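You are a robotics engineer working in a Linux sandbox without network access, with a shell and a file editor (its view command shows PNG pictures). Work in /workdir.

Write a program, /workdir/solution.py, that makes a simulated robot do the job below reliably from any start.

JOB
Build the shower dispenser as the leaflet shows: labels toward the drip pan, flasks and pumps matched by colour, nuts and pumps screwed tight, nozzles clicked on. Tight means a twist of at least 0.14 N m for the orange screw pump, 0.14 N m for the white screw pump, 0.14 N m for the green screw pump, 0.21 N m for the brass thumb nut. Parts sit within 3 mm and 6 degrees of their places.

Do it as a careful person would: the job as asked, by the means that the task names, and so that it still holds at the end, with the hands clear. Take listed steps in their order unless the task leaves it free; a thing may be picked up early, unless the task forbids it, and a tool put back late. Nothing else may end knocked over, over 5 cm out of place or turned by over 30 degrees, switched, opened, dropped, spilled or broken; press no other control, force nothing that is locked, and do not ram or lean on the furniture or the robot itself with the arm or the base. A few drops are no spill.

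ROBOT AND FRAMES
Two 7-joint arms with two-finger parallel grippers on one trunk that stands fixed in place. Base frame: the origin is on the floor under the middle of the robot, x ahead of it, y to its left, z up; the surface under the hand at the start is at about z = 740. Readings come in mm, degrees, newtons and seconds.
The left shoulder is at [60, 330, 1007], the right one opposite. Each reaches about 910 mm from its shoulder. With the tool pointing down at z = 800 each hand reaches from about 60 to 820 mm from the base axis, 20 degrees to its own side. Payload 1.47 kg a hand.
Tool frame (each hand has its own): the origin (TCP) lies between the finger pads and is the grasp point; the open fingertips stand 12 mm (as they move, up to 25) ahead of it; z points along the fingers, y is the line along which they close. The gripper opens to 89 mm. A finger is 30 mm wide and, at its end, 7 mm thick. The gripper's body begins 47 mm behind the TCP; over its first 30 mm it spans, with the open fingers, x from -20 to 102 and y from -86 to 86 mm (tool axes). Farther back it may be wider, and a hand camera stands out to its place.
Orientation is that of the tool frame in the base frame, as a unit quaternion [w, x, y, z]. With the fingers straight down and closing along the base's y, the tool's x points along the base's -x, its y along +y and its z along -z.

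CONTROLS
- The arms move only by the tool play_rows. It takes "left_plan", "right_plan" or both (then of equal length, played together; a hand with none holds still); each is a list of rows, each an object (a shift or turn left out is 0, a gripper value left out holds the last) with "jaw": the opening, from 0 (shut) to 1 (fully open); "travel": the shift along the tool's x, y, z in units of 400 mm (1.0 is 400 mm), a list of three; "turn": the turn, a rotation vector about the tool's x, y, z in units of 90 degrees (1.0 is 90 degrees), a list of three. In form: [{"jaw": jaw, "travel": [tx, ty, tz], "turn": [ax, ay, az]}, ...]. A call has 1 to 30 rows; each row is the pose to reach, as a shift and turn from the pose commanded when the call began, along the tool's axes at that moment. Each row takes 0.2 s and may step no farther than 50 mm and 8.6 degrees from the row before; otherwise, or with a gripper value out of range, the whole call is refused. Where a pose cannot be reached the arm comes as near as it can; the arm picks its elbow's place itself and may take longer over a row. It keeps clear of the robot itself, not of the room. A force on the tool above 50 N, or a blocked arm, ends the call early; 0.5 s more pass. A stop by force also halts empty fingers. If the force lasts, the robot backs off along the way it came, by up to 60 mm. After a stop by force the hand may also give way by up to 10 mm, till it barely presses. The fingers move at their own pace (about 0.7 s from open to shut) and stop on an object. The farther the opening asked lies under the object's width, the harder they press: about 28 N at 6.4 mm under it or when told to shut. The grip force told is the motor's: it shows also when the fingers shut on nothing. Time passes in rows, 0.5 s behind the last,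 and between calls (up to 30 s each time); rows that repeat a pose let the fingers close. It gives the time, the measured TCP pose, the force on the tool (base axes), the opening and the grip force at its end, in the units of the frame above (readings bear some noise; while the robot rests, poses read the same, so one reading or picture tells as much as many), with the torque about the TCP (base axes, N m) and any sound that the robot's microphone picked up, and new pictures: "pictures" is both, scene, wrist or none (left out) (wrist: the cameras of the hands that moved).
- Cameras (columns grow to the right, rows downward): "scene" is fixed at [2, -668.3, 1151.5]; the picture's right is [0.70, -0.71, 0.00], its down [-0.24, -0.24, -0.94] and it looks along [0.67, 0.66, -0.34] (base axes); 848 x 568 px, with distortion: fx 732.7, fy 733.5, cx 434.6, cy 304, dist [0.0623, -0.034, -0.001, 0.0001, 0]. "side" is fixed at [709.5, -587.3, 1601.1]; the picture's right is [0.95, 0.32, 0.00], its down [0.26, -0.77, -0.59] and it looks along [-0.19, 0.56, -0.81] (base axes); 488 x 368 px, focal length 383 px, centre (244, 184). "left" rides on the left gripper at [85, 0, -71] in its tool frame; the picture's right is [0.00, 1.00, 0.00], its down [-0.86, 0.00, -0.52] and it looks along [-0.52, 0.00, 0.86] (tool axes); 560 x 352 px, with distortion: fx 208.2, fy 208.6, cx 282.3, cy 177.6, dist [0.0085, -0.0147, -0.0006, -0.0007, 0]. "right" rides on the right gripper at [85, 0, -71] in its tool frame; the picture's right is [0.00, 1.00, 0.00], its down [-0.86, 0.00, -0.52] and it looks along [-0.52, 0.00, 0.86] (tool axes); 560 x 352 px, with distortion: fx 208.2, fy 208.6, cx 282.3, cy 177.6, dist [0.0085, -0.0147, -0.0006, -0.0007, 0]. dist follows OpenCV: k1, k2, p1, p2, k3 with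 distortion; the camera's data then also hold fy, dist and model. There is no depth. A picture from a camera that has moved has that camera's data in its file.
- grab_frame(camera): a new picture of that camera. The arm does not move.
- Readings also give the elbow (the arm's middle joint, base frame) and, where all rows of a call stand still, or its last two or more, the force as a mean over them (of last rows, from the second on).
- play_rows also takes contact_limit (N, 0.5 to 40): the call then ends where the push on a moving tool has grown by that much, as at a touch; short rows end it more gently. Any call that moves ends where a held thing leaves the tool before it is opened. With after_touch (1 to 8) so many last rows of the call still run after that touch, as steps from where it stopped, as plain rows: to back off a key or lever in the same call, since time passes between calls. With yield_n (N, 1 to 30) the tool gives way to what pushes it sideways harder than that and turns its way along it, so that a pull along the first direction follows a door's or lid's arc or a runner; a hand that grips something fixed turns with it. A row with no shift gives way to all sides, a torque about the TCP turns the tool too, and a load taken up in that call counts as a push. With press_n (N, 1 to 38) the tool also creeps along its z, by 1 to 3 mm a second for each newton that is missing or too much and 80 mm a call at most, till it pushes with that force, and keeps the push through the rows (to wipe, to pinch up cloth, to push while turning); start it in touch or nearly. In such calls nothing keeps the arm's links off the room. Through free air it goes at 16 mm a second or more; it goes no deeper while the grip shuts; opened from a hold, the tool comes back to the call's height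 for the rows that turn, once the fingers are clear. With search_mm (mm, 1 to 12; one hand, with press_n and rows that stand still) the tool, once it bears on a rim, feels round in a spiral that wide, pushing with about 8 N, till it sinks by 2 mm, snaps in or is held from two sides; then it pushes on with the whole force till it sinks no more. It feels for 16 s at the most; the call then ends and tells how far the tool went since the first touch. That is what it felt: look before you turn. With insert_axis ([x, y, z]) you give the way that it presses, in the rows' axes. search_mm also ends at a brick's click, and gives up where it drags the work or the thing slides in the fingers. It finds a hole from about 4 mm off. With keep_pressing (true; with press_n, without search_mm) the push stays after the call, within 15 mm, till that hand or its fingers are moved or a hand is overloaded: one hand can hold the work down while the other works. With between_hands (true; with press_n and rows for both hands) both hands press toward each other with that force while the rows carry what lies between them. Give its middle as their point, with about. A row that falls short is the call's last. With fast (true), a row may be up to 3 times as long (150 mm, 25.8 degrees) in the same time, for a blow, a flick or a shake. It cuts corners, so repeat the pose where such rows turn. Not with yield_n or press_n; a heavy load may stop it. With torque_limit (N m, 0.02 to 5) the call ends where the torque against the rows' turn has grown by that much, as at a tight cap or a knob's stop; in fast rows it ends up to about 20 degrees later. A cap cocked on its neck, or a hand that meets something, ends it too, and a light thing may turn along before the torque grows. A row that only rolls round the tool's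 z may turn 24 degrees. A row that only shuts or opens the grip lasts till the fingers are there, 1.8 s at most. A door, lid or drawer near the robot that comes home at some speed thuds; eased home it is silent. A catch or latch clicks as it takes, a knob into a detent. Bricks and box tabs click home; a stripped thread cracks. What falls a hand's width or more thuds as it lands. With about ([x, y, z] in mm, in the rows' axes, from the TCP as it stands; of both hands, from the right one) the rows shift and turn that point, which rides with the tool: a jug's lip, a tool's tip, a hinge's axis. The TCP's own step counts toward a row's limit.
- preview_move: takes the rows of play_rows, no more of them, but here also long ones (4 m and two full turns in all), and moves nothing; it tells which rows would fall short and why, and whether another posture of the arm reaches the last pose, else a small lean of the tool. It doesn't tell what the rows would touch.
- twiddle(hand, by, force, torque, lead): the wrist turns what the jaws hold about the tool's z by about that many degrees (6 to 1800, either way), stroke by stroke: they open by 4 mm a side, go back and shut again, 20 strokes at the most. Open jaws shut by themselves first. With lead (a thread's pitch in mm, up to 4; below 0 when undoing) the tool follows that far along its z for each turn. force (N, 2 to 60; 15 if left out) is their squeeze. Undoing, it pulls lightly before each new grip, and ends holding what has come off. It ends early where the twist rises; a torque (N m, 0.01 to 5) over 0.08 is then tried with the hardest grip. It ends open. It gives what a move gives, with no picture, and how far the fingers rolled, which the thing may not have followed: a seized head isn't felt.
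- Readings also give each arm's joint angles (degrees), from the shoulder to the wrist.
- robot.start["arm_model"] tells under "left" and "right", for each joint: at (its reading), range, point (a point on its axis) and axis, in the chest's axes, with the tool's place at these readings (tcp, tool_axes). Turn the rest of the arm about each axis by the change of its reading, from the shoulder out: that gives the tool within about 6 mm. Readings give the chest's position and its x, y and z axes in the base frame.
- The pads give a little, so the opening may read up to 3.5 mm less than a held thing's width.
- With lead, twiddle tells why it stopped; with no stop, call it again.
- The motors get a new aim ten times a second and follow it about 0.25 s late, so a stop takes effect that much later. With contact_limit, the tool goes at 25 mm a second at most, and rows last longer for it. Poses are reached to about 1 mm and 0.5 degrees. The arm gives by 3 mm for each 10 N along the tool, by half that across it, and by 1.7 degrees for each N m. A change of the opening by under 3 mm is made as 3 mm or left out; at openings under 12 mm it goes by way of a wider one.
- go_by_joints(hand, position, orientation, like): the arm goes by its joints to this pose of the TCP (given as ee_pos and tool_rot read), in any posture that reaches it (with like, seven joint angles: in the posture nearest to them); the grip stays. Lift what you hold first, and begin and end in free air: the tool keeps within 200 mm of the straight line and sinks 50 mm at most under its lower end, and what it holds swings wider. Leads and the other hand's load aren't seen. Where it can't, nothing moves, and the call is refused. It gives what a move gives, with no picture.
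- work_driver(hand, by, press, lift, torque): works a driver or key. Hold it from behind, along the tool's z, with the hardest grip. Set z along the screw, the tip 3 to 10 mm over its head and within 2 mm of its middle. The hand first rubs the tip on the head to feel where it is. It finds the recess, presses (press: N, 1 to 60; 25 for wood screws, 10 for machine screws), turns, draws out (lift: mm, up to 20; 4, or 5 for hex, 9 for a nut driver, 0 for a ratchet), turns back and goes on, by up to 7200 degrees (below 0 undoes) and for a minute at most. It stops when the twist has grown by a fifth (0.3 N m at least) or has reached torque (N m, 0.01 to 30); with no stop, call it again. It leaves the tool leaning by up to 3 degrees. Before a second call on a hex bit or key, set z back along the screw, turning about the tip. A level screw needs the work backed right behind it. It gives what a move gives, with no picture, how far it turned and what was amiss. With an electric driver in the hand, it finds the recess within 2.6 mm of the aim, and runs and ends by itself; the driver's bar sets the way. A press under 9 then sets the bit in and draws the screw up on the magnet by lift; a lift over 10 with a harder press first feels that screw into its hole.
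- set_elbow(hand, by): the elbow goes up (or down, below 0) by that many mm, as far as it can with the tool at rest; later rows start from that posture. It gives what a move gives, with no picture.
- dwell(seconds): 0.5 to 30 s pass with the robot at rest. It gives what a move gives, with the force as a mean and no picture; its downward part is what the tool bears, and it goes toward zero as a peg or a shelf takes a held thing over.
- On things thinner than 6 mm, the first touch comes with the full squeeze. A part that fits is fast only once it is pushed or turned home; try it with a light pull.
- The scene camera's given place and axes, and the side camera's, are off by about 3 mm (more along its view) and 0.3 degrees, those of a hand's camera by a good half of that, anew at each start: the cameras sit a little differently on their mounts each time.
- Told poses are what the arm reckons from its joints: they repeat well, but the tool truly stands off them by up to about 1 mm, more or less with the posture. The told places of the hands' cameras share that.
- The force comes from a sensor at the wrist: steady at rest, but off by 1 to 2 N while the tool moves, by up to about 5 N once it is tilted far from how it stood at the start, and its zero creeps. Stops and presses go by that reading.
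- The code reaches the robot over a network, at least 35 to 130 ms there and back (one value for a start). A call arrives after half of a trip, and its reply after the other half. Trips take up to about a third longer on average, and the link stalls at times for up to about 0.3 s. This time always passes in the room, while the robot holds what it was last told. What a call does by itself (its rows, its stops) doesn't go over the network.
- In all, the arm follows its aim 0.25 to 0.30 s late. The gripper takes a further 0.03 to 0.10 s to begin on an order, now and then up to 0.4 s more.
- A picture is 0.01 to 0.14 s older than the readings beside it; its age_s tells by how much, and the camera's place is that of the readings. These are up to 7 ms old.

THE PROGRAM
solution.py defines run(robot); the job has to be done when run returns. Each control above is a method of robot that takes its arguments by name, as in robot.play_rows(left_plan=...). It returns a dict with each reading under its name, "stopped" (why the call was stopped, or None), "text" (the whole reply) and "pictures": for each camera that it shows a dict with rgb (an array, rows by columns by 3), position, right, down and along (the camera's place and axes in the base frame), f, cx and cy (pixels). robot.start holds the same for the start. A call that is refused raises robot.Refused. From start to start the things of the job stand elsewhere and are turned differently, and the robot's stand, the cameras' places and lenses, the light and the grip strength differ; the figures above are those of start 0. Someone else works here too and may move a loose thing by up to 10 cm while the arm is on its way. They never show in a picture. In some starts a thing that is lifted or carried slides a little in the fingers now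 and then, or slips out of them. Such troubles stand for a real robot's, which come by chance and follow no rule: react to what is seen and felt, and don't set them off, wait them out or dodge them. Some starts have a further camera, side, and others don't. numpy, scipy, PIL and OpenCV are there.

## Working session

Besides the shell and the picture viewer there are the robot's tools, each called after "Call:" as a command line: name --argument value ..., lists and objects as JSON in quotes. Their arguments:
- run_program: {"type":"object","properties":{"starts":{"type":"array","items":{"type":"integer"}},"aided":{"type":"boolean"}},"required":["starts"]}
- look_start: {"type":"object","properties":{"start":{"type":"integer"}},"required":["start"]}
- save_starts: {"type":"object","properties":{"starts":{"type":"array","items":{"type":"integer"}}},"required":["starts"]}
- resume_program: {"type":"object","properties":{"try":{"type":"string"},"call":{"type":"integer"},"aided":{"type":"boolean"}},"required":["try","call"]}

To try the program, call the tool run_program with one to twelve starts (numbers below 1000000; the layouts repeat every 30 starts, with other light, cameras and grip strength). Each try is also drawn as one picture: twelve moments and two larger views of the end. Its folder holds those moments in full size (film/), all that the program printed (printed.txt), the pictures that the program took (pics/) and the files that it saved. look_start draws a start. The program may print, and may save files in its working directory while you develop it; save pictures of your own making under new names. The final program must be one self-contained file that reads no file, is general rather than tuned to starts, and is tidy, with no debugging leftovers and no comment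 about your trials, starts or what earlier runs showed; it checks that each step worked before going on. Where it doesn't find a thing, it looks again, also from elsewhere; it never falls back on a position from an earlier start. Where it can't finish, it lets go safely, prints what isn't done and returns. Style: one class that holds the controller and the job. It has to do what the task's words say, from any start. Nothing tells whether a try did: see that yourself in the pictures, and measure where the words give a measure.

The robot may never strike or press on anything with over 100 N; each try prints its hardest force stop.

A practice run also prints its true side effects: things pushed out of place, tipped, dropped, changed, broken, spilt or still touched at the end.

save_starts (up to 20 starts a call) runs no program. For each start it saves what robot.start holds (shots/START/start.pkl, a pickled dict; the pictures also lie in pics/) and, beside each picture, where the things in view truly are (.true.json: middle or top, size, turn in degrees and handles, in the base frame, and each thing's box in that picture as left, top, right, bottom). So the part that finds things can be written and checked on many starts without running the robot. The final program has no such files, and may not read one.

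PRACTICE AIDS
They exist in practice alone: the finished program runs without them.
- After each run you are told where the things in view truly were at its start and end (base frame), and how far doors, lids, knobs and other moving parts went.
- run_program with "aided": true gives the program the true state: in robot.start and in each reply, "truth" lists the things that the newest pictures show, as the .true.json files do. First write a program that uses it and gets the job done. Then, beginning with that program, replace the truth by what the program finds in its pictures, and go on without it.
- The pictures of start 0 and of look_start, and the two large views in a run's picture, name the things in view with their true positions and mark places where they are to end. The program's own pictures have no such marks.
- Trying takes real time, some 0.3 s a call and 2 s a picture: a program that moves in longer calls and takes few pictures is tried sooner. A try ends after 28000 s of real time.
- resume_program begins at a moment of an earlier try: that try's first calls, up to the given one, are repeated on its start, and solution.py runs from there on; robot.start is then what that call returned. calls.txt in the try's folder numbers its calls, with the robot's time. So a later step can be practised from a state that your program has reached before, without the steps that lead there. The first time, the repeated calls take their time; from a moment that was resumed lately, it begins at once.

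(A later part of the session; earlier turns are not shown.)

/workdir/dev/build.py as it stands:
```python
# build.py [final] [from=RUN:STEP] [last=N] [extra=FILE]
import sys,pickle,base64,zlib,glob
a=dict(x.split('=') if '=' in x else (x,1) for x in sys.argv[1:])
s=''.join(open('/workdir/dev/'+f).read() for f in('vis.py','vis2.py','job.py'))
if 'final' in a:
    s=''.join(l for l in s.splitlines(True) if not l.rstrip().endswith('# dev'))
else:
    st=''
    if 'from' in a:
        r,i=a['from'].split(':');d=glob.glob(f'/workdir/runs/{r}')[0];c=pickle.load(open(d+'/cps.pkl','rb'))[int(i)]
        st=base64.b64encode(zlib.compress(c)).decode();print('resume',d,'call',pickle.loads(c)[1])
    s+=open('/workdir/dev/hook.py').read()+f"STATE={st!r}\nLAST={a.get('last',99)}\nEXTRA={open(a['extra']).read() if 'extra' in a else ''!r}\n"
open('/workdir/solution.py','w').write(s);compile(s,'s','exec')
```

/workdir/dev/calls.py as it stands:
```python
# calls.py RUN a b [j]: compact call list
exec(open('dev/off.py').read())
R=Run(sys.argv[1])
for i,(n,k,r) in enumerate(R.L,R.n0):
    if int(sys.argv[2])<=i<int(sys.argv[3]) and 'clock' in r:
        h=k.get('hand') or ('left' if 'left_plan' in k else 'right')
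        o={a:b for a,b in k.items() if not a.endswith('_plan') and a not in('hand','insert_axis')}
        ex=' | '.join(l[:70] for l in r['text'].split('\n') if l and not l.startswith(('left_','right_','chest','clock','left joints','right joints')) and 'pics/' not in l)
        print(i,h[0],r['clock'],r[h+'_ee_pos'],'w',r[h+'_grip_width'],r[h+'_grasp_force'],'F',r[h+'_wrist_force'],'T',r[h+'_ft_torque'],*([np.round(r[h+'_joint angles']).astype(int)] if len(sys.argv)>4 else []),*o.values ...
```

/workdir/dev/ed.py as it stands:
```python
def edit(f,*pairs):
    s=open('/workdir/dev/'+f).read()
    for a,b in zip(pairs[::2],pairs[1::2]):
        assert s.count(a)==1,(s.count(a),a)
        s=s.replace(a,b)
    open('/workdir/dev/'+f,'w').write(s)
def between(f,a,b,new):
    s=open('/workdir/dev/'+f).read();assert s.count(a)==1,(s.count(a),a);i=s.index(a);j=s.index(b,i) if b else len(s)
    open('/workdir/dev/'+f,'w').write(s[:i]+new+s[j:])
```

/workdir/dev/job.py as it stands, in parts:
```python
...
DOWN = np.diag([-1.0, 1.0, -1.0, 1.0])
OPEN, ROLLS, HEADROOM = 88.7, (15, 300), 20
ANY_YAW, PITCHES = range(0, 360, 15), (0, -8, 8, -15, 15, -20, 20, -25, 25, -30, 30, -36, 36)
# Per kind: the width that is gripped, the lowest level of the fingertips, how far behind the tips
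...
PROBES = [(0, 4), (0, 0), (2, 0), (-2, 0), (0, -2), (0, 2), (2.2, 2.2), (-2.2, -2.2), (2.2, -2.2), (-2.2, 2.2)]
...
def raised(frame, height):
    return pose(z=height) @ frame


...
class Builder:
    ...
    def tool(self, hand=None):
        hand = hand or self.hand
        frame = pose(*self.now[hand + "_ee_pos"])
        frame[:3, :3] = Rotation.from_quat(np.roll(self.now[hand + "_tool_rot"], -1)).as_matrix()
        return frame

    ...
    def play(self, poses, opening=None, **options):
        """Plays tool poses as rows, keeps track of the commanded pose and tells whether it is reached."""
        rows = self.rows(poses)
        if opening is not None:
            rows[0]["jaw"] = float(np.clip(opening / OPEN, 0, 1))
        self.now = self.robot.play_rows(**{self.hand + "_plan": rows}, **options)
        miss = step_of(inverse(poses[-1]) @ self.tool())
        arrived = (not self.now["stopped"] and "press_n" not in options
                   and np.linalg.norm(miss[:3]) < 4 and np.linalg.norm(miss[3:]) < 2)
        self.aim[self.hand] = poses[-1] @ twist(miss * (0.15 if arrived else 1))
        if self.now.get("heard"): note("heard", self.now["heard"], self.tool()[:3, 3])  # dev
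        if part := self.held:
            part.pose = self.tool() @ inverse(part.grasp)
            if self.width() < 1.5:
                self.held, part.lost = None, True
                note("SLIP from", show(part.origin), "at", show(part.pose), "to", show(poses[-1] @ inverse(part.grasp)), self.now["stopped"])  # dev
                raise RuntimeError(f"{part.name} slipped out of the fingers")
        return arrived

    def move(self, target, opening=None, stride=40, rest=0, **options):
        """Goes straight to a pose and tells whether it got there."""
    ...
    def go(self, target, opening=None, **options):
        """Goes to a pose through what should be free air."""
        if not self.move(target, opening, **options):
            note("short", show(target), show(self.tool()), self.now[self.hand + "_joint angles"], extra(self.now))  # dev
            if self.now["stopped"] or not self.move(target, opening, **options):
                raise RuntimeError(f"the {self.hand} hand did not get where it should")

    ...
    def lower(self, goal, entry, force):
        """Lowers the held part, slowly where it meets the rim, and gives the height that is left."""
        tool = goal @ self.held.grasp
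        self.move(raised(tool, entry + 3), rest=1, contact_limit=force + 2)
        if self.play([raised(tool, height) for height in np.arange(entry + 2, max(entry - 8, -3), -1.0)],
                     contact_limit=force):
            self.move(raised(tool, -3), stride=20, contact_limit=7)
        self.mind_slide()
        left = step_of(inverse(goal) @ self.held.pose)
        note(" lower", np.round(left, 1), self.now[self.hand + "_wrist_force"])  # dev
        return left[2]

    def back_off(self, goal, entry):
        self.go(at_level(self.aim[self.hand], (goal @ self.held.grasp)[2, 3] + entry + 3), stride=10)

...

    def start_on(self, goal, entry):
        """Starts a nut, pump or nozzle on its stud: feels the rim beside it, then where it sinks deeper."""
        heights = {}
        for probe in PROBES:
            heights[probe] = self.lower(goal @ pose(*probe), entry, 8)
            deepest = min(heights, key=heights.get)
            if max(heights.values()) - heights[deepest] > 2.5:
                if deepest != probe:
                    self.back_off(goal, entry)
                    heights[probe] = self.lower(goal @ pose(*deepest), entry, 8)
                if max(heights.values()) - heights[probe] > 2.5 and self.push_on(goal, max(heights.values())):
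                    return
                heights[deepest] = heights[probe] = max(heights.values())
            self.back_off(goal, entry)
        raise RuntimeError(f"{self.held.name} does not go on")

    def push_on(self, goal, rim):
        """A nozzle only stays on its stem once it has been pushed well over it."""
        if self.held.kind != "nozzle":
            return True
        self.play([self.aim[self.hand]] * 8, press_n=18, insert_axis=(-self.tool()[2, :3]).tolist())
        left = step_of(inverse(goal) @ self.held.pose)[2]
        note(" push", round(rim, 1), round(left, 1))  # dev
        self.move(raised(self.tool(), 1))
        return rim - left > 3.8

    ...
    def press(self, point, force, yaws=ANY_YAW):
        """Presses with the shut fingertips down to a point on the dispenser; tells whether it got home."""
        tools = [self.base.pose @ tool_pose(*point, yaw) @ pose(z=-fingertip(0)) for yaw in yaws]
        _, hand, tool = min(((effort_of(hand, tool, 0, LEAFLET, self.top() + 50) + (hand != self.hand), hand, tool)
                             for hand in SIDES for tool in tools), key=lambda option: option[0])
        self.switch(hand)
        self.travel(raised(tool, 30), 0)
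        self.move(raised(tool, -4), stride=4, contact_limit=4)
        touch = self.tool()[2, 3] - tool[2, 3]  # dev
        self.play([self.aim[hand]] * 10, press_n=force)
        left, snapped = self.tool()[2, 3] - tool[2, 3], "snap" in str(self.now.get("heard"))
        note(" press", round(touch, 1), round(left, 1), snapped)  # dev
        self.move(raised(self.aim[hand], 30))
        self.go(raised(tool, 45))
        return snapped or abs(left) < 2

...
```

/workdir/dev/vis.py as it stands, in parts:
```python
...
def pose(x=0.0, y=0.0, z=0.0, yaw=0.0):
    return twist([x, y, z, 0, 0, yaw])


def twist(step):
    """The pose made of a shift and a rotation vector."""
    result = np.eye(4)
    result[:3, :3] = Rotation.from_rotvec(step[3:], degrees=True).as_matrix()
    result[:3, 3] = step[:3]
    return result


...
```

```bash
cd /workdir && python3 dev/calls.py 018_start34 560 575 | cut -c1-260; grep -h short runs/018_*/notes.txt | cut -c1-120 | head
```

```text
560 r 1508.6 [574.7, 106.6, 930.7] w 22.9 28.6 F [1.0, -0.2, 0.0] T [0.05, 0.16, -0.02] 10 
561 r 1511.3 [575.2, 106.3, 929.2] w 22.9 28.3 F [1.1, -0.4, -0.2] T [0.06, 0.16, -0.02] 8 stopped in row 10 (right hand): the force on the tool changed by as mu
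562 r 1512.1 [575.1, 106.4, 931.2] w 22.9 27.9 F [1.1, -0.1, -0.1] T [0.01, 0.16, -0.03] 
563 r 1513.0 [574.8, 102.2, 931.0] w 22.9 28.3 F [1.2, 0.1, 0.0] T [-0.01, 0.18, -0.02] 10 
564 r 1515.7 [575.2, 102.8, 924.9] w 22.9 28.2 F [0.9, -0.4, 5.7] T [0.04, 0.27, -0.03] 8 
565 r 1516.6 [575.8, 103.1, 923.6] w 22.9 28.0 F [-0.5, -0.5, 11.6] T [-0.11, 0.22, -0.02] 7 
566 r 1518.2 [575.9, 102.9, 923.6] w 31.1 0.0 F [1.4, 0.0, -0.1] T [0.0, 0.21, -0.01] 
567 r 1519.1 [575.2, 102.3, 959.2] w 31.1 0.1 F [1.1, -0.4, -0.1] T [0.06, 0.17, -0.02] 
568 r 1520.1 [576.2, 103.5, 969.6] w 31.1 0.1 F [1.1, -0.1, 0.6] T [0.02, 0.16, -0.02] 
569 r 1521.8 [575.4, 103.3, 962.8] w 0.0 20.4 F [0.9, -0.4, 0.5] T [0.07, 0.13, -0.02] 
570 r 1524.0 [576.2, 102.7, 937.9] w 0.0 22.1 F [0.6, -0.3, 0.5] T [0.03, 0.12, -0.01] 4 stopped in row 8 (right hand): the force on the tool changed by as muc
571 r 1526.6 [578.1, 105.5, 933.2] w 0.0 22.0 F [-4.5, -5.3, 34.0] T [-0.04, 0.54, 0.01] 34 heard: snap
572 r 1527.4 [576.7, 102.9, 934.1] w 0.0 20.9 F [1.0, -0.7, -0.3] T [0.11, 0.15, -0.02] 
573 r 1528.4 [574.8, 102.2, 977.2] w 0.0 20.6 F [1.6, -0.7, 0.0] T [0.11, 0.24, -0.02] 
574 r 1530.1 [574.8, 102.3, 977.3] w 88.8 0.0 F [1.5, 0.1, -0.3] T [-0.01, 0.23, -0.02] 
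[379] preview right hand would fall short: row 4, 5, 6, 7 (row 4: joint 7 at its end (1 is at the shoulder); short by 42
[380] preview right hand would fall short: row 4, 5, 6, 7 (row 4: joint 7 at its end (1 is at the shoulder); short by 41
[381] preview right hand would fall short: row 4, 5, 6, 7 (row 4: joint 7 at its end (1 is at the shoulder); short by 44
[486] preview right hand would fall short: row 8, 9 (row 8: joint 7 at its end (1 is at the shoulder); short by 87.0 mm 
[487] preview right hand would fall short: row 4, 5, 6, 7, 8, 9 (row 4: joint 7 at its end (1 is at the shoulder); short
[488] preview right hand would fall short: row 4, 5, 6, 7, 8, 9 (row 4: joint 7 at its end (1 is at the shoulder); short
[489] preview right hand would fall short: row 4, 5, 6, 7, 8, 9 (row 4: joint 7 at its end (1 is at the shoulder); short
[490] preview right hand would fall short: row 7, 8, 9 (row 7: joint 7 at its end (1 is at the shoulder); short by 20.0 
[491] preview right hand would fall short: row 7, 8, 9 (row 7: joint 7 at its end (1 is at the shoulder); short by 11.0 
[492] preview right hand would fall short: row 8, 9 (row 8: joint 7 at its end (1 is at the shoulder); short by 87.0 mm 
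```

```bash
cd /workdir && cat > dev/e1.py <<'E'
exec(open('dev/ed.py').read())
edit('job.py','''        self.aim[self.hand] = poses[-1] @ twist(miss * (0.15 if arrived else 1))
''','''        push = self.now[self.hand + "_wrist_force"][2]
        if arrived:
            self.aim[self.hand] = poses[-1] @ twist(miss * (0.15 if np.linalg.norm(miss[:3]) < 1.5 else 0.7))
        else:
            self.aim[self.hand] = raised(self.tool(), -GIVE * push * (push > 3.5))
''','OPEN, ROLLS, HEADROOM = 88.7, (15, 300), 20','OPEN, ROLLS, HEADROOM = 88.7, (15, 300), 20\nGIVE = 0.8  # mm by which the commanded pose lies under the hand for each N of push',
'''        self.move(raised(tool, entry + 3), rest=1, contact_limit=force + 2)
        if self.play([raised(tool, height) for height in np.arange(entry + 2, max(entry - 8, -3), -1.0)],
                     contact_limit=force):
''','''        slowly = [raised(tool, height) for height in np.arange(entry + 2, max(entry - 8, -3), -1.0)]
        if self.move(raised(tool, entry + 3), rest=1, contact_limit=force + 2) and self.play(slowly, contact_limit=force):
''','''        self.move(raised(self.tool(), 1))
''','''        self.move(self.tool())
''','''        self.move(raised(self.aim[hand], 30))
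        self.go(raised(tool, 45))
''','''        self.go(raised(tool, 45))
''')
between('job.py','    def start_on(','    def push_on','''    def start_on(self, goal, entry):
        """Starts a nut, pump or nozzle on its stud: feels the rim beside it, then where it sinks deeper."""
        heights = {}
        for probe in PROBES:
            if (height := self.lower(goal @ pose(*probe), entry, 8)) < entry + 3:
                heights[probe] = height
                rim, deepest = max(heights.values()), min(heights, key=heights.get)
                if rim - heights[deepest] > 2.5:
                    if deepest != probe:
                        self.back_off(goal, entry)
                        height = self.lower(goal @ pose(*deepest), entry, 8)
                    if rim - height > 2.5 and self.push_on(goal, rim):
                        return
                    del heights[deepest]
            self.back_off(goal, entry)
        raise RuntimeError(f"{self.held.name} does not go on")

''')
E
python3 dev/e1.py && python3 dev/build.py; grep -h 'lower' runs/018_start34/notes.txt | cut -c1-70 | tail -32
```

```text
[53]  lower [ 0.2 -0.1  1.1 -0.1 -0.  -0.1] [0.9, 0.4, 0.2]
[79]  lower [ 0.9 -0.3  0.9 -0.1 -0.1 -0.1] [1.1, -0.1, 0.6]
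[106]  lower [ 0.3 -0.1  0.1 -0.1  0.2  0. ] [-2.1, 0.1, 4.2]
[132]  lower [ 0.3  0.3  2.9 -0.1  0.1 -0.1] [0.8, 1.0, 0.5]
[157]  lower [-0.5 -0.1 10.6  0.   0.1 -0. ] [0.4, -0.2, -0.6]
[160]  lower [-0.1 -0.2 12.   0.   0.1 -0.2] [-0.4, -0.5, 0.4]
[164]  lower [ 1.1  0.1  0.5  0.2 -0.1  0.3] [-1.8, 0.9, 4.7]
[190]  lower [-0.2 -0.1  1.3  0.2 -0.1 -0.1] [0.3, 0.0, 0.3]
[217]  lower [-0.6 -0.3  1.8  0.1  0.2 -0.1] [0.8, -0.1, 0.4]
[243]  lower [ 0.1 -0.  -1.8 -0.6 -0.2  0. ] [2.5, 0.1, 0.5]
[280]  lower [ 0.8 -0.1 14.9  0.1 -0.   0.4] [1.1, 0.1, 0.7]
[284]  lower [-0.3  0.4  8.   0.  -0.2 -0.1] [1.5, 0.8, 1.2]
[332]  lower [-0.   0.  15.5 -0.1 -0.   0.3] [1.2, 0.1, 0.1]
[336]  lower [ 0.   0.3  8.9 -0.1 -0.  -0.2] [0.6, 0.3, 0.4]
[423]  lower [ 0.2 -0.3 12.  -0.3  0.3 -0.2] [1.3, 0.8, 0.6]
[427]  lower [-0.2  0.1  5.7  0.2 -0.2  0. ] [1.2, -0.1, 0.5]
[474]  lower [ 0.1 -0.5 12.7 -0.4  0.1 -0. ] [1.0, 0.1, 0.2]
[478]  lower [-0.7 -0.1  6.   0.3  0.  -0. ] [1.3, -0.2, 0.4]
[518]  lower [ 0.8 -0.1 12.6 -0.1 -0.2 -0. ] [1.6, -0.6, 0.6]
[522]  lower [ 0.1  0.4  6.3 -0.1  0.3 -0. ] [0.9, -0.5, 1.0]
[562]  lower [ 0.3  0.2 10.8  0.4 -0.1  0.2] [1.1, -0.4, -0.2]
[566]  lower [ 0.6  0.8  5.2  0.2 -0.2 -0.3] [-0.5, -0.5, 11.6]
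[747]  lower [ 0.8  0.6 10.5 -0.  -0.3 -0. ] [0.9, -0.7, 0.2]
[750]  lower [ 0.1  0.2  7.3  0.2 -0.  -0. ] [1.5, -0.2, 6.2]
[857]  lower [ 0.2  0.7 11.   0.2  0.  -0.2] [1.3, -0.7, 0.3]
[860]  lower [ 1.1  0.3  8.5 -0.  -0.3  0.2] [0.4, -0.4, 6.6]
[864]  lower [ 0.4  0.2  9.2 -0.1  0.  -0.2] [1.5, 0.0, 0.5]
[867]  lower [ 1.1  0.2  8.5 -0.  -0.4  0.2] [1.5, -0.8, 6.9]
```

Call:
run_program --starts '[36,37,38,39,40,41,42,43]'

```text
start 36: the program ran to its end; ended at 1699 s after 625 calls; force stops 0; side effects: none; picture: runs/019_start36/film.png
truly, at the start (base frame, mm): dispenser base middle [578.0, 24.0, 809.0], turned -103.0 degrees; square shampoo flask middle [736.0, 413.0, 803.0], turned -70.0 degrees; square conditioner flask middle [626.0, 223.0, 803.0], turned -74.0 degrees; square body wash flask middle [642.0, 321.0, 803.0], turned -71.0 degrees; yoke plate middle [715.0, 0.0, 759.0], turned -90.0 degrees; post sleeve middle [542.0, 227.0, 793.0], turned -110.0 degrees; post sleeve middle [575.0, 346.0, 793.0], turned -97.0 degrees; blue drip pan middle [459.0, 328.0, 750.0], turned -76.0 degrees; drip grid middle [449.0, 25.0, 755.0], turned -88.0 degrees; orange screw pump middle [670.0, -300.0, 803.0], turned -90.0 degrees; black nozzle middle [534.0, -231.0, 749.0], turned -107.0 degrees; white screw pump middle [670.0, -360.0, 803.0], turned -90.0 degrees; black nozzle middle [455.0, -276.0, 749.0], turned -89.0 degrees; green screw pump middle [670.0, -240.0, 803.0], turned -90.0 degrees; black nozzle middle [560.0, -386.0, 749.0], turned -77.0 degrees; brass thumb nut middle [451.0, -192.0, 750.0], turned -111.0 degrees
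truly, at the end (base frame, mm): dispenser base middle [578.0, 24.0, 809.0], turned -103.0 degrees; square shampoo flask middle [622.0, 83.0, 815.0], turned -103.0 degrees; square conditioner flask middle [607.0, 18.0, 815.0], turned -103.0 degrees; square body wash flask middle [591.0, -48.0, 815.0], turned -103.0 degrees; yoke plate middle [607.0, 17.0, 861.0], turned -104.0 degrees; post sleeve middle [578.0, -101.0, 805.0], turned -63.0 degrees; post sleeve middle [635.0, 136.0, 805.0], turned -80.0 degrees; blue drip pan middle [547.0, 32.0, 762.0], turned -103.0 degrees; drip grid middle [547.0, 31.0, 771.0], turned -104.0 degrees; orange screw pump middle [622.0, 83.0, 848.0], turned -58.0 degrees; black nozzle middle [609.0, 86.0, 900.0], turned -103.0 degrees; white screw pump middle [607.0, 18.0, 848.0], turned 76.0 degrees; black nozzle middle [577.0, -45.0, 900.0], turned -103.0 degrees; green screw pump middle [591.0, -48.0, 848.0], turned 76.0 degrees; black nozzle middle [593.0, 21.0, 900.0], turned -104.0 degrees; brass thumb nut middle [635.0, 136.0, 874.0], turned -90.0 degrees
[625] all done

start 37: the program ran to its end; ended at 1759 s after 675 calls; force stops 0; side effects: none; picture: runs/019_start37/film.png
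truly, at the start (base frame, mm): dispenser base middle [594.0, -33.0, 809.0], turned -90.0 degrees; square shampoo flask middle [636.0, 372.0, 803.0], turned -106.0 degrees; square conditioner flask middle [716.0, 225.0, 803.0], turned -58.0 degrees; square body wash flask middle [637.0, 202.0, 803.0], turned -96.0 degrees; yoke plate middle [715.0, 0.0, 759.0], turned -90.0 degrees; post sleeve middle [617.0, 149.0, 793.0], turned -86.0 degrees; post sleeve middle [439.0, 309.0, 793.0], turned -87.0 degrees; blue drip pan middle [512.0, 246.0, 750.0], turned -91.0 degrees; drip grid middle [442.0, -3.0, 755.0], turned -93.0 degrees; orange screw pump middle [670.0, -300.0, 803.0], turned -90.0 degrees; black nozzle middle [571.0, -237.0, 749.0], turned -77.0 degrees; white screw pump middle [670.0, -360.0, 803.0], turned -90.0 degrees; black nozzle middle [490.0, -302.0, 749.0], turned -101.0 degrees; green screw pump middle [670.0, -240.0, 803.0], turned -90.0 degrees; black nozzle middle [466.0, -404.0, 749.0], turned -83.0 degrees; brass thumb nut middle [481.0, -162.0, 750.0], turned -89.0 degrees
truly, at the end (base frame, mm): dispenser base middle [593.0, -33.0, 809.0], turned -90.0 degrees; square shampoo flask middle [623.0, 35.0, 815.0], turned -90.0 degrees; square conditioner flask middle [623.0, -33.0, 815.0], turned -90.0 degrees; square body wash flask middle [622.0, -101.0, 815.0], turned -90.0 degrees; yoke plate middle [623.0, -33.0, 861.0], turned -90.0 degrees; post sleeve middle [622.0, -156.0, 805.0], turned -71.0 degrees; post sleeve middle [623.0, 89.0, 805.0], turned -59.0 degrees; blue drip pan middle [561.0, -33.0, 762.0], turned -90.0 degrees; drip grid middle [561.0, -34.0, 771.0], turned -90.0 degrees; orange screw pump middle [623.0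, 35.0, 848.0], turned 90.0 degrees; black nozzle middle [608.0, -101.0, 900.0], turned -91.0 degrees; white screw pump middle [623.0, -33.0, 848.0], turned 90.0 degrees; black nozzle middle [609.0, 35.0, 900.0], turned -90.0 degrees; green screw pump middle [622.0, -101.0, 848.0], turned 59.0 degrees; black nozzle middle [608.0, -33.0, 900.0], turned -90.0 degrees; brass thumb nut middle [623.0, 88.0, 874.0], turned -101.0 degrees
[675] all done

start 38: the program ran to its end; ended at 1833 s after 703 calls; force stops 2, the hardest at 50 N; side effects: none; picture: runs/019_start38/film.png
truly, at the start (base frame, mm): dispenser base middle [579.0, 0.0, 809.0], turned -84.0 degrees; square shampoo flask middle [666.0, 378.0, 803.0], turned -102.0 degrees; square conditioner flask middle [643.0, 222.0, 803.0], turned -116.0 degrees; square body wash flask middle [721.0, 187.0, 803.0], turned -118.0 degrees; yoke plate middle [715.0, 0.0, 759.0], turned -90.0 degrees; post sleeve middle [579.0, 254.0, 793.0], turned -108.0 degrees; post sleeve middle [636.0, 310.0, 793.0], turned -60.0 degrees; blue drip pan middle [420.0, 308.0, 750.0], turned -86.0 degrees; drip grid middle [449.0, 84.0, 755.0], turned -95.0 degrees; orange screw pump middle [670.0, -300.0, 803.0], turned -90.0 degrees; black nozzle middle [508.0, -245.0, 749.0], turned -136.0 degrees; white screw pump middle [670.0, -360.0, 803.0], turned -90.0 degrees; black nozzle middle [513.0, -301.0, 749.0], turned -90.0 degrees; green screw pump middle [670.0, -240.0, 803.0], turned -90.0 degrees; black nozzle middle [512.0, -410.0, 749.0], turned -102.0 degrees; brass thumb nut middle [418.0, -154.0, 750.0], turned -119.0 degrees
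truly, at the end (base frame, mm): dispenser base middle [579.0, 0.0, 809.0], turned -84.0 degrees; square shampoo flask middle [601.0, 71.0, 815.0], turned -84.0 degrees; square conditioner flask middle [608.0, 3.0, 815.0], turned -84.0 degrees; square body wash flask middle [615.0, -65.0, 815.0], turned -84.0 degrees; yoke plate middle [608.0, 2.0, 861.0], turned -84.0 degrees; post sleeve middle [621.0, -119.0, 805.0], turned -57.0 degrees; post sleeve middle [596.0, 124.0, 805.0], turned -24.0 degrees; blue drip pan middle [546.0, -4.0, 762.0], turned -84.0 degrees; drip grid middle [547.0, -4.0, 771.0], turned -84.0 degrees; orange screw pump middle [601.0, 71.0, 848.0], turned -38.0 degrees; black nozzle middle [587.0, 69.0, 900.0], turned -84.0 degrees; white screw pump middle [608.0, 3.0, 848.0], turned 96.0 degrees; black nozzle middle [601.0, -66.0, 900.0], turned -84.0 degrees; green screw pump middle [615.0, -65.0, 848.0], turned 66.0 degrees; black nozzle middle [594.0, 1.0, 900.0], turned -84.0 degrees; brass thumb nut middle [595.0, 124.0, 874.0], turned -124.0 degrees
[703] all done

start 39: the program ran to its end; ended at 1895 s after 735 calls; force stops 0; side effects: none; picture: runs/019_start39/film.png
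truly, at the start (base frame, mm): dispenser base middle [573.0, -2.0, 809.0], turned -75.0 degrees; square shampoo flask middle [697.0, 381.0, 803.0], turned -121.0 degrees; square conditioner flask middle [629.0, 238.0, 803.0], turned -111.0 degrees; square body wash flask middle [780.0, 219.0, 803.0], turned -115.0 degrees; yoke plate middle [715.0, 0.0, 759.0], turned -90.0 degrees; post sleeve middle [568.0, 233.0, 793.0], turned -118.0 degrees; post sleeve middle [639.0, 342.0, 793.0], turned -80.0 degrees; blue drip pan middle [493.0, 273.0, 750.0], turned -105.0 degrees; drip grid middle [438.0, 55.0, 755.0], turned -91.0 degrees; orange screw pump middle [670.0, -300.0, 803.0], turned -90.0 degrees; black nozzle middle [539.0, -229.0, 749.0], turned -95.0 degrees; white screw pump middle [670.0, -360.0, 803.0], turned -90.0 degrees; black nozzle middle [530.0, -288.0, 749.0], turned -114.0 degrees; green screw pump middle [670.0, -240.0, 803.0], turned -90.0 degrees; black nozzle middle [556.0, -408.0, 749.0], turned -67.0 degrees; brass thumb nut middle [441.0, -260.0, 750.0], turned -56.0 degrees
truly, at the end (base frame, mm): dispenser base middle [572.0, -2.0, 809.0], turned -75.0 degrees; square shampoo flask middle [583.0, 71.0, 815.0], turned -75.0 degrees; square conditioner flask middle [601.0, 5.0, 815.0], turned -75.0 degrees; square body wash flask middle [618.0, -61.0, 815.0], turned -75.0 degrees; yoke plate middle [601.0, 5.0, 861.0], turned -75.0 degrees; post sleeve middle [570.0, 123.0, 805.0], turned -73.0 degrees; post sleeve middle [632.0, -113.0, 805.0], turned -34.0 degrees; blue drip pan middle [541.0, -11.0, 762.0], turned -75.0 degrees; drip grid middle [542.0, -9.0, 771.0], turned -75.0 degrees; orange screw pump middle [583.0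, 71.0, 848.0], turned 76.0 degrees; black nozzle middle [587.0, 1.0, 900.0], turned -75.0 degrees; white screw pump middle [601.0, 5.0, 848.0], turned 105.0 degrees; black nozzle middle [570.0, 67.0, 900.0], turned -75.0 degrees; green screw pump middle [618.0, -61.0, 848.0], turned 60.0 degrees; black nozzle middle [604.0, -64.0, 900.0], turned -76.0 degrees; brass thumb nut middle [569.0, 123.0, 874.0], turned -4.0 degrees
[102] Trying again: the grid is not where it was.
[735] all done

start 40: the program ran to its end; ended at 932 s after 391 calls; force stops 0; side effects: none; picture: runs/019_start40/film.png
truly, at the start (base frame, mm): dispenser base middle [579.0, -35.0, 809.0], turned -93.0 degrees; square shampoo flask middle [568.0, 422.0, 803.0], turned -111.0 degrees; square conditioner flask middle [642.0, 223.0, 803.0], turned -115.0 degrees; square body wash flask middle [650.0, 334.0, 803.0], turned -112.0 degrees; yoke plate middle [715.0, 0.0, 759.0], turned -90.0 degrees; post sleeve middle [464.0, 147.0, 793.0], turned -69.0 degrees; post sleeve middle [584.0, 267.0, 793.0], turned -100.0 degrees; blue drip pan middle [472.0, 264.0, 750.0], turned -79.0 degrees; drip grid middle [418.0, 37.0, 755.0], turned -92.0 degrees; orange screw pump middle [670.0, -300.0, 803.0], turned -90.0 degrees; black nozzle middle [541.0, -251.0, 749.0], turned -110.0 degrees; white screw pump middle [670.0, -360.0, 803.0], turned -90.0 degrees; black nozzle middle [415.0, -169.0, 749.0], turned -91.0 degrees; green screw pump middle [670.0, -240.0, 803.0], turned -90.0 degrees; black nozzle middle [504.0, -315.0, 749.0], turned -61.0 degrees; brass thumb nut middle [448.0, -116.0, 750.0], turned -85.0 degrees
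truly, at the end (base frame, mm): dispenser base middle [579.0, -35.0, 809.0], turned -93.0 degrees; square shampoo flask middle [612.0, 31.0, 816.0], turned -93.0 degrees; square conditioner flask middle [609.0, -36.0, 816.0], turned -93.0 degrees; square body wash flask middle [604.0, -105.0, 816.0], turned -93.0 degrees; yoke plate middle [609.0, -37.0, 861.0], turned -93.0 degrees; post sleeve middle [602.0, -159.0, 805.0], turned -147.0 degrees; post sleeve middle [614.0, 86.0, 805.0], turned -72.0 degrees; blue drip pan middle [546.0, -33.0, 762.0], turned -93.0 degrees; drip grid middle [547.0, -34.0, 771.0], turned -93.0 degrees; orange screw pump middle [670.0, -300.0, 803.0], turned -90.0 degrees; black nozzle middle [541.0, -251.0, 749.0], turned -110.0 degrees; white screw pump middle [670.0, -360.0, 803.0], turned -90.0 degrees; black nozzle middle [415.0, -169.0, 749.0], turned -91.0 degrees; green screw pump middle [670.0, -240.0, 803.0], turned -90.0 degrees; black nozzle middle [504.0, -315.0, 749.0], turned -61.0 degrees; brass thumb nut middle [614.0, 85.0, 874.0], turned -113.0 degrees
[350] Trying again: the nut slipped out of the fingers.
[391] part)
    ~~~~~~~~~^^^^^^
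  File "solution.py", line 962, in find
    if DEV: raise KeyError("lost")  # dev
            ^^^^^^^^^^^^^^^^^^^^^^
KeyError: 'lost'

start 41: the program ran to its end; ended at 1712 s after 665 calls; force stops 0; side effects: none; picture: runs/019_start41/film.png
truly, at the start (base frame, mm): dispenser base middle [547.0, 30.0, 809.0], turned -94.0 degrees; square shampoo flask middle [669.0, 401.0, 803.0], turned -65.0 degrees; square conditioner flask middle [761.0, 206.0, 803.0], turned -114.0 degrees; square body wash flask middle [713.0, 282.0, 803.0], turned -90.0 degrees; yoke plate middle [715.0, 0.0, 759.0], turned -90.0 degrees; post sleeve middle [509.0, 237.0, 793.0], turned -85.0 degrees; post sleeve middle [657.0, 281.0, 793.0], turned -103.0 degrees; blue drip pan middle [438.0, 307.0, 750.0], turned -93.0 degrees; drip grid middle [409.0, -39.0, 755.0], turned -90.0 degrees; orange screw pump middle [670.0, -300.0, 803.0], turned -90.0 degrees; black nozzle middle [568.0, -213.0, 749.0], turned -113.0 degrees; white screw pump middle [670.0, -360.0, 803.0], turned -90.0 degrees; black nozzle middle [558.0, -281.0, 749.0], turned -89.0 degrees; green screw pump middle [670.0, -240.0, 803.0], turned -90.0 degrees; black nozzle middle [444.0, -370.0, 749.0], turned -73.0 degrees; brass thumb nut middle [488.0, -208.0, 750.0], turned -63.0 degrees
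truly, at the end (base frame, mm): dispenser base middle [546.0, 30.0, 809.0], turned -94.0 degrees; square shampoo flask middle [581.0, 96.0, 815.0], turned -94.0 degrees; square conditioner flask middle [576.0, 28.0, 815.0], turned -94.0 degrees; square body wash flask middle [571.0, -40.0, 815.0], turned -94.0 degrees; yoke plate middle [576.0, 27.0, 861.0], turned -94.0 degrees; post sleeve middle [567.0, -94.0, 805.0], turned -62.0 degrees; post sleeve middle [585.0, 150.0, 805.0], turned -77.0 degrees; blue drip pan middle [513.0, 32.0, 762.0], turned -94.0 degrees; drip grid middle [513.0, 31.0, 771.0], turned -94.0 degrees; orange screw pump middle [581.0, 96.0, 848.0], turned 88.0 degrees; black nozzle middle [567.0, 97.0, 900.0], turned -94.0 degrees; white screw pump middle [576.0, 28.0, 848.0], turned 86.0 degrees; black nozzle middle [557.0, -39.0, 900.0], turned -95.0 degrees; green screw pump middle [571.0, -40.0, 848.0], turned 86.0 degrees; black nozzle middle [562.0, 29.0, 900.0], turned -95.0 degrees; brass thumb nut middle [584.0, 149.0, 874.0], turned -47.0 degrees
[665] all done

start 42: the program ran to its end; ended at 332 s after 162 calls; force stops 0; side effects: none; picture: runs/019_start42/film.png
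truly, at the start (base frame, mm): dispenser base middle [553.0, 21.0, 809.0], turned -99.0 degrees; square shampoo flask middle [767.0, 272.0, 803.0], turned -120.0 degrees; square conditioner flask middle [691.0, 214.0, 803.0], turned -78.0 degrees; square body wash flask middle [625.0, 295.0, 803.0], turned -113.0 degrees; yoke plate middle [715.0, 0.0, 759.0], turned -90.0 degrees; post sleeve middle [547.0, 250.0, 793.0], turned -70.0 degrees; post sleeve middle [540.0, 301.0, 793.0], turned -63.0 degrees; blue drip pan middle [449.0, 317.0, 750.0], turned -111.0 degrees; drip grid middle [421.0, -50.0, 755.0], turned -96.0 degrees; orange screw pump middle [670.0, -300.0, 803.0], turned -90.0 degrees; black nozzle middle [648.0, -161.0, 749.0], turned -85.0 degrees; white screw pump middle [670.0, -360.0, 803.0], turned -90.0 degrees; black nozzle middle [552.0, -236.0, 749.0], turned -128.0 degrees; green screw pump middle [670.0, -240.0, 803.0], turned -90.0 degrees; black nozzle middle [513.0, -324.0, 749.0], turned -76.0 degrees; brass thumb nut middle [451.0, -243.0, 750.0], turned -68.0 degrees
truly, at the end (base frame, mm): dispenser base middle [553.0, 21.0, 809.0], turned -99.0 degrees; square shampoo flask middle [592.0, 84.0, 816.0], turned -99.0 degrees; square conditioner flask middle [733.0, 114.0, 784.0], turned -104.0 degrees; square body wash flask middle [625.0, 295.0, 803.0], turned -113.0 degrees; yoke plate middle [715.0, 0.0, 759.0], turned -90.0 degrees; post sleeve middle [547.0, 250.0, 793.0], turned -70.0 degrees; post sleeve middle [540.0, 301.0, 793.0], turned -63.0 degrees; blue drip pan middle [521.0, 26.0, 762.0], turned -99.0 degrees; drip grid middle [520.0, 26.0, 771.0], turned -99.0 degrees; orange screw pump middle [670.0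, -300.0, 803.0], turned -90.0 degrees; black nozzle middle [648.0, -161.0, 749.0], turned -85.0 degrees; white screw pump middle [670.0, -360.0, 803.0], turned -90.0 degrees; black nozzle middle [552.0, -236.0, 749.0], turned -128.0 degrees; green screw pump middle [670.0, -240.0, 803.0], turned -90.0 degrees; black nozzle middle [513.0, -324.0, 749.0], turned -76.0 degrees; brass thumb nut middle [451.0, -243.0, 750.0], turned -68.0 degrees
[125] Trying again: the white flask slipped out of the fingers.
[162] part)
    ~~~~~~~~~^^^^^^
  File "solution.py", line 962, in find
    if DEV: raise KeyError("lost")  # dev
            ^^^^^^^^^^^^^^^^^^^^^^
KeyError: 'lost'

start 43: the program ran to its end; ended at 1702 s after 646 calls; force stops 1, the hardest at 50 N; side effects: none; picture: runs/019_start43/film.png
truly, at the start (base frame, mm): dispenser base middle [582.0, -35.0, 809.0], turned -77.0 degrees; square shampoo flask middle [554.0, 411.0, 803.0], turned -69.0 degrees; square conditioner flask middle [636.0, 166.0, 803.0], turned -110.0 degrees; square body wash flask middle [701.0, 299.0, 803.0], turned -109.0 degrees; yoke plate middle [715.0, 0.0, 759.0], turned -90.0 degrees; post sleeve middle [525.0, 216.0, 793.0], turned -116.0 degrees; post sleeve middle [574.0, 212.0, 793.0], turned -56.0 degrees; blue drip pan middle [427.0, 265.0, 750.0], turned -86.0 degrees; drip grid middle [452.0, 71.0, 755.0], turned -89.0 degrees; orange screw pump middle [670.0, -300.0, 803.0], turned -90.0 degrees; black nozzle middle [583.0, -243.0, 749.0], turned -103.0 degrees; white screw pump middle [670.0, -360.0, 803.0], turned -90.0 degrees; black nozzle middle [441.0, -307.0, 749.0], turned -54.0 degrees; green screw pump middle [670.0, -240.0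, 803.0], turned -90.0 degrees; black nozzle middle [440.0, -387.0, 749.0], turned -117.0 degrees; brass thumb nut middle [421.0, -129.0, 750.0], turned -77.0 degrees
truly, at the end (base frame, mm): dispenser base middle [582.0, -35.0, 809.0], turned -77.0 degrees; square shampoo flask middle [596.0, 38.0, 815.0], turned -78.0 degrees; square conditioner flask middle [611.0, -28.0, 815.0], turned -77.0 degrees; square body wash flask middle [625.0, -95.0, 815.0], turned -77.0 degrees; yoke plate middle [611.0, -29.0, 861.0], turned -77.0 degrees; post sleeve middle [584.0, 90.0, 805.0], turned -58.0 degrees; post sleeve middle [637.0, -148.0, 805.0], turned 2.0 degrees; blue drip pan middle [550.0, -42.0, 762.0], turned -77.0 degrees; drip grid middle [549.0, -41.0, 771.0], turned -77.0 degrees; orange screw pump middle [596.0, 38.0, 848.0], turned 73.0 degrees; black nozzle middle [582.0, 35.0, 900.0], turned -76.0 degrees; white screw pump middle [611.0, -28.0, 848.0], turned 103.0 degrees; black nozzle middle [612.0, -98.0, 900.0], turned -78.0 degrees; green screw pump middle [625.0, -95.0, 848.0], turned 58.0 degrees; black nozzle middle [597.0, -31.0, 900.0], turned -76.0 degrees; brass thumb nut middle [584.0, 91.0, 874.0], turned -76.0 degrees
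[646] all done
```

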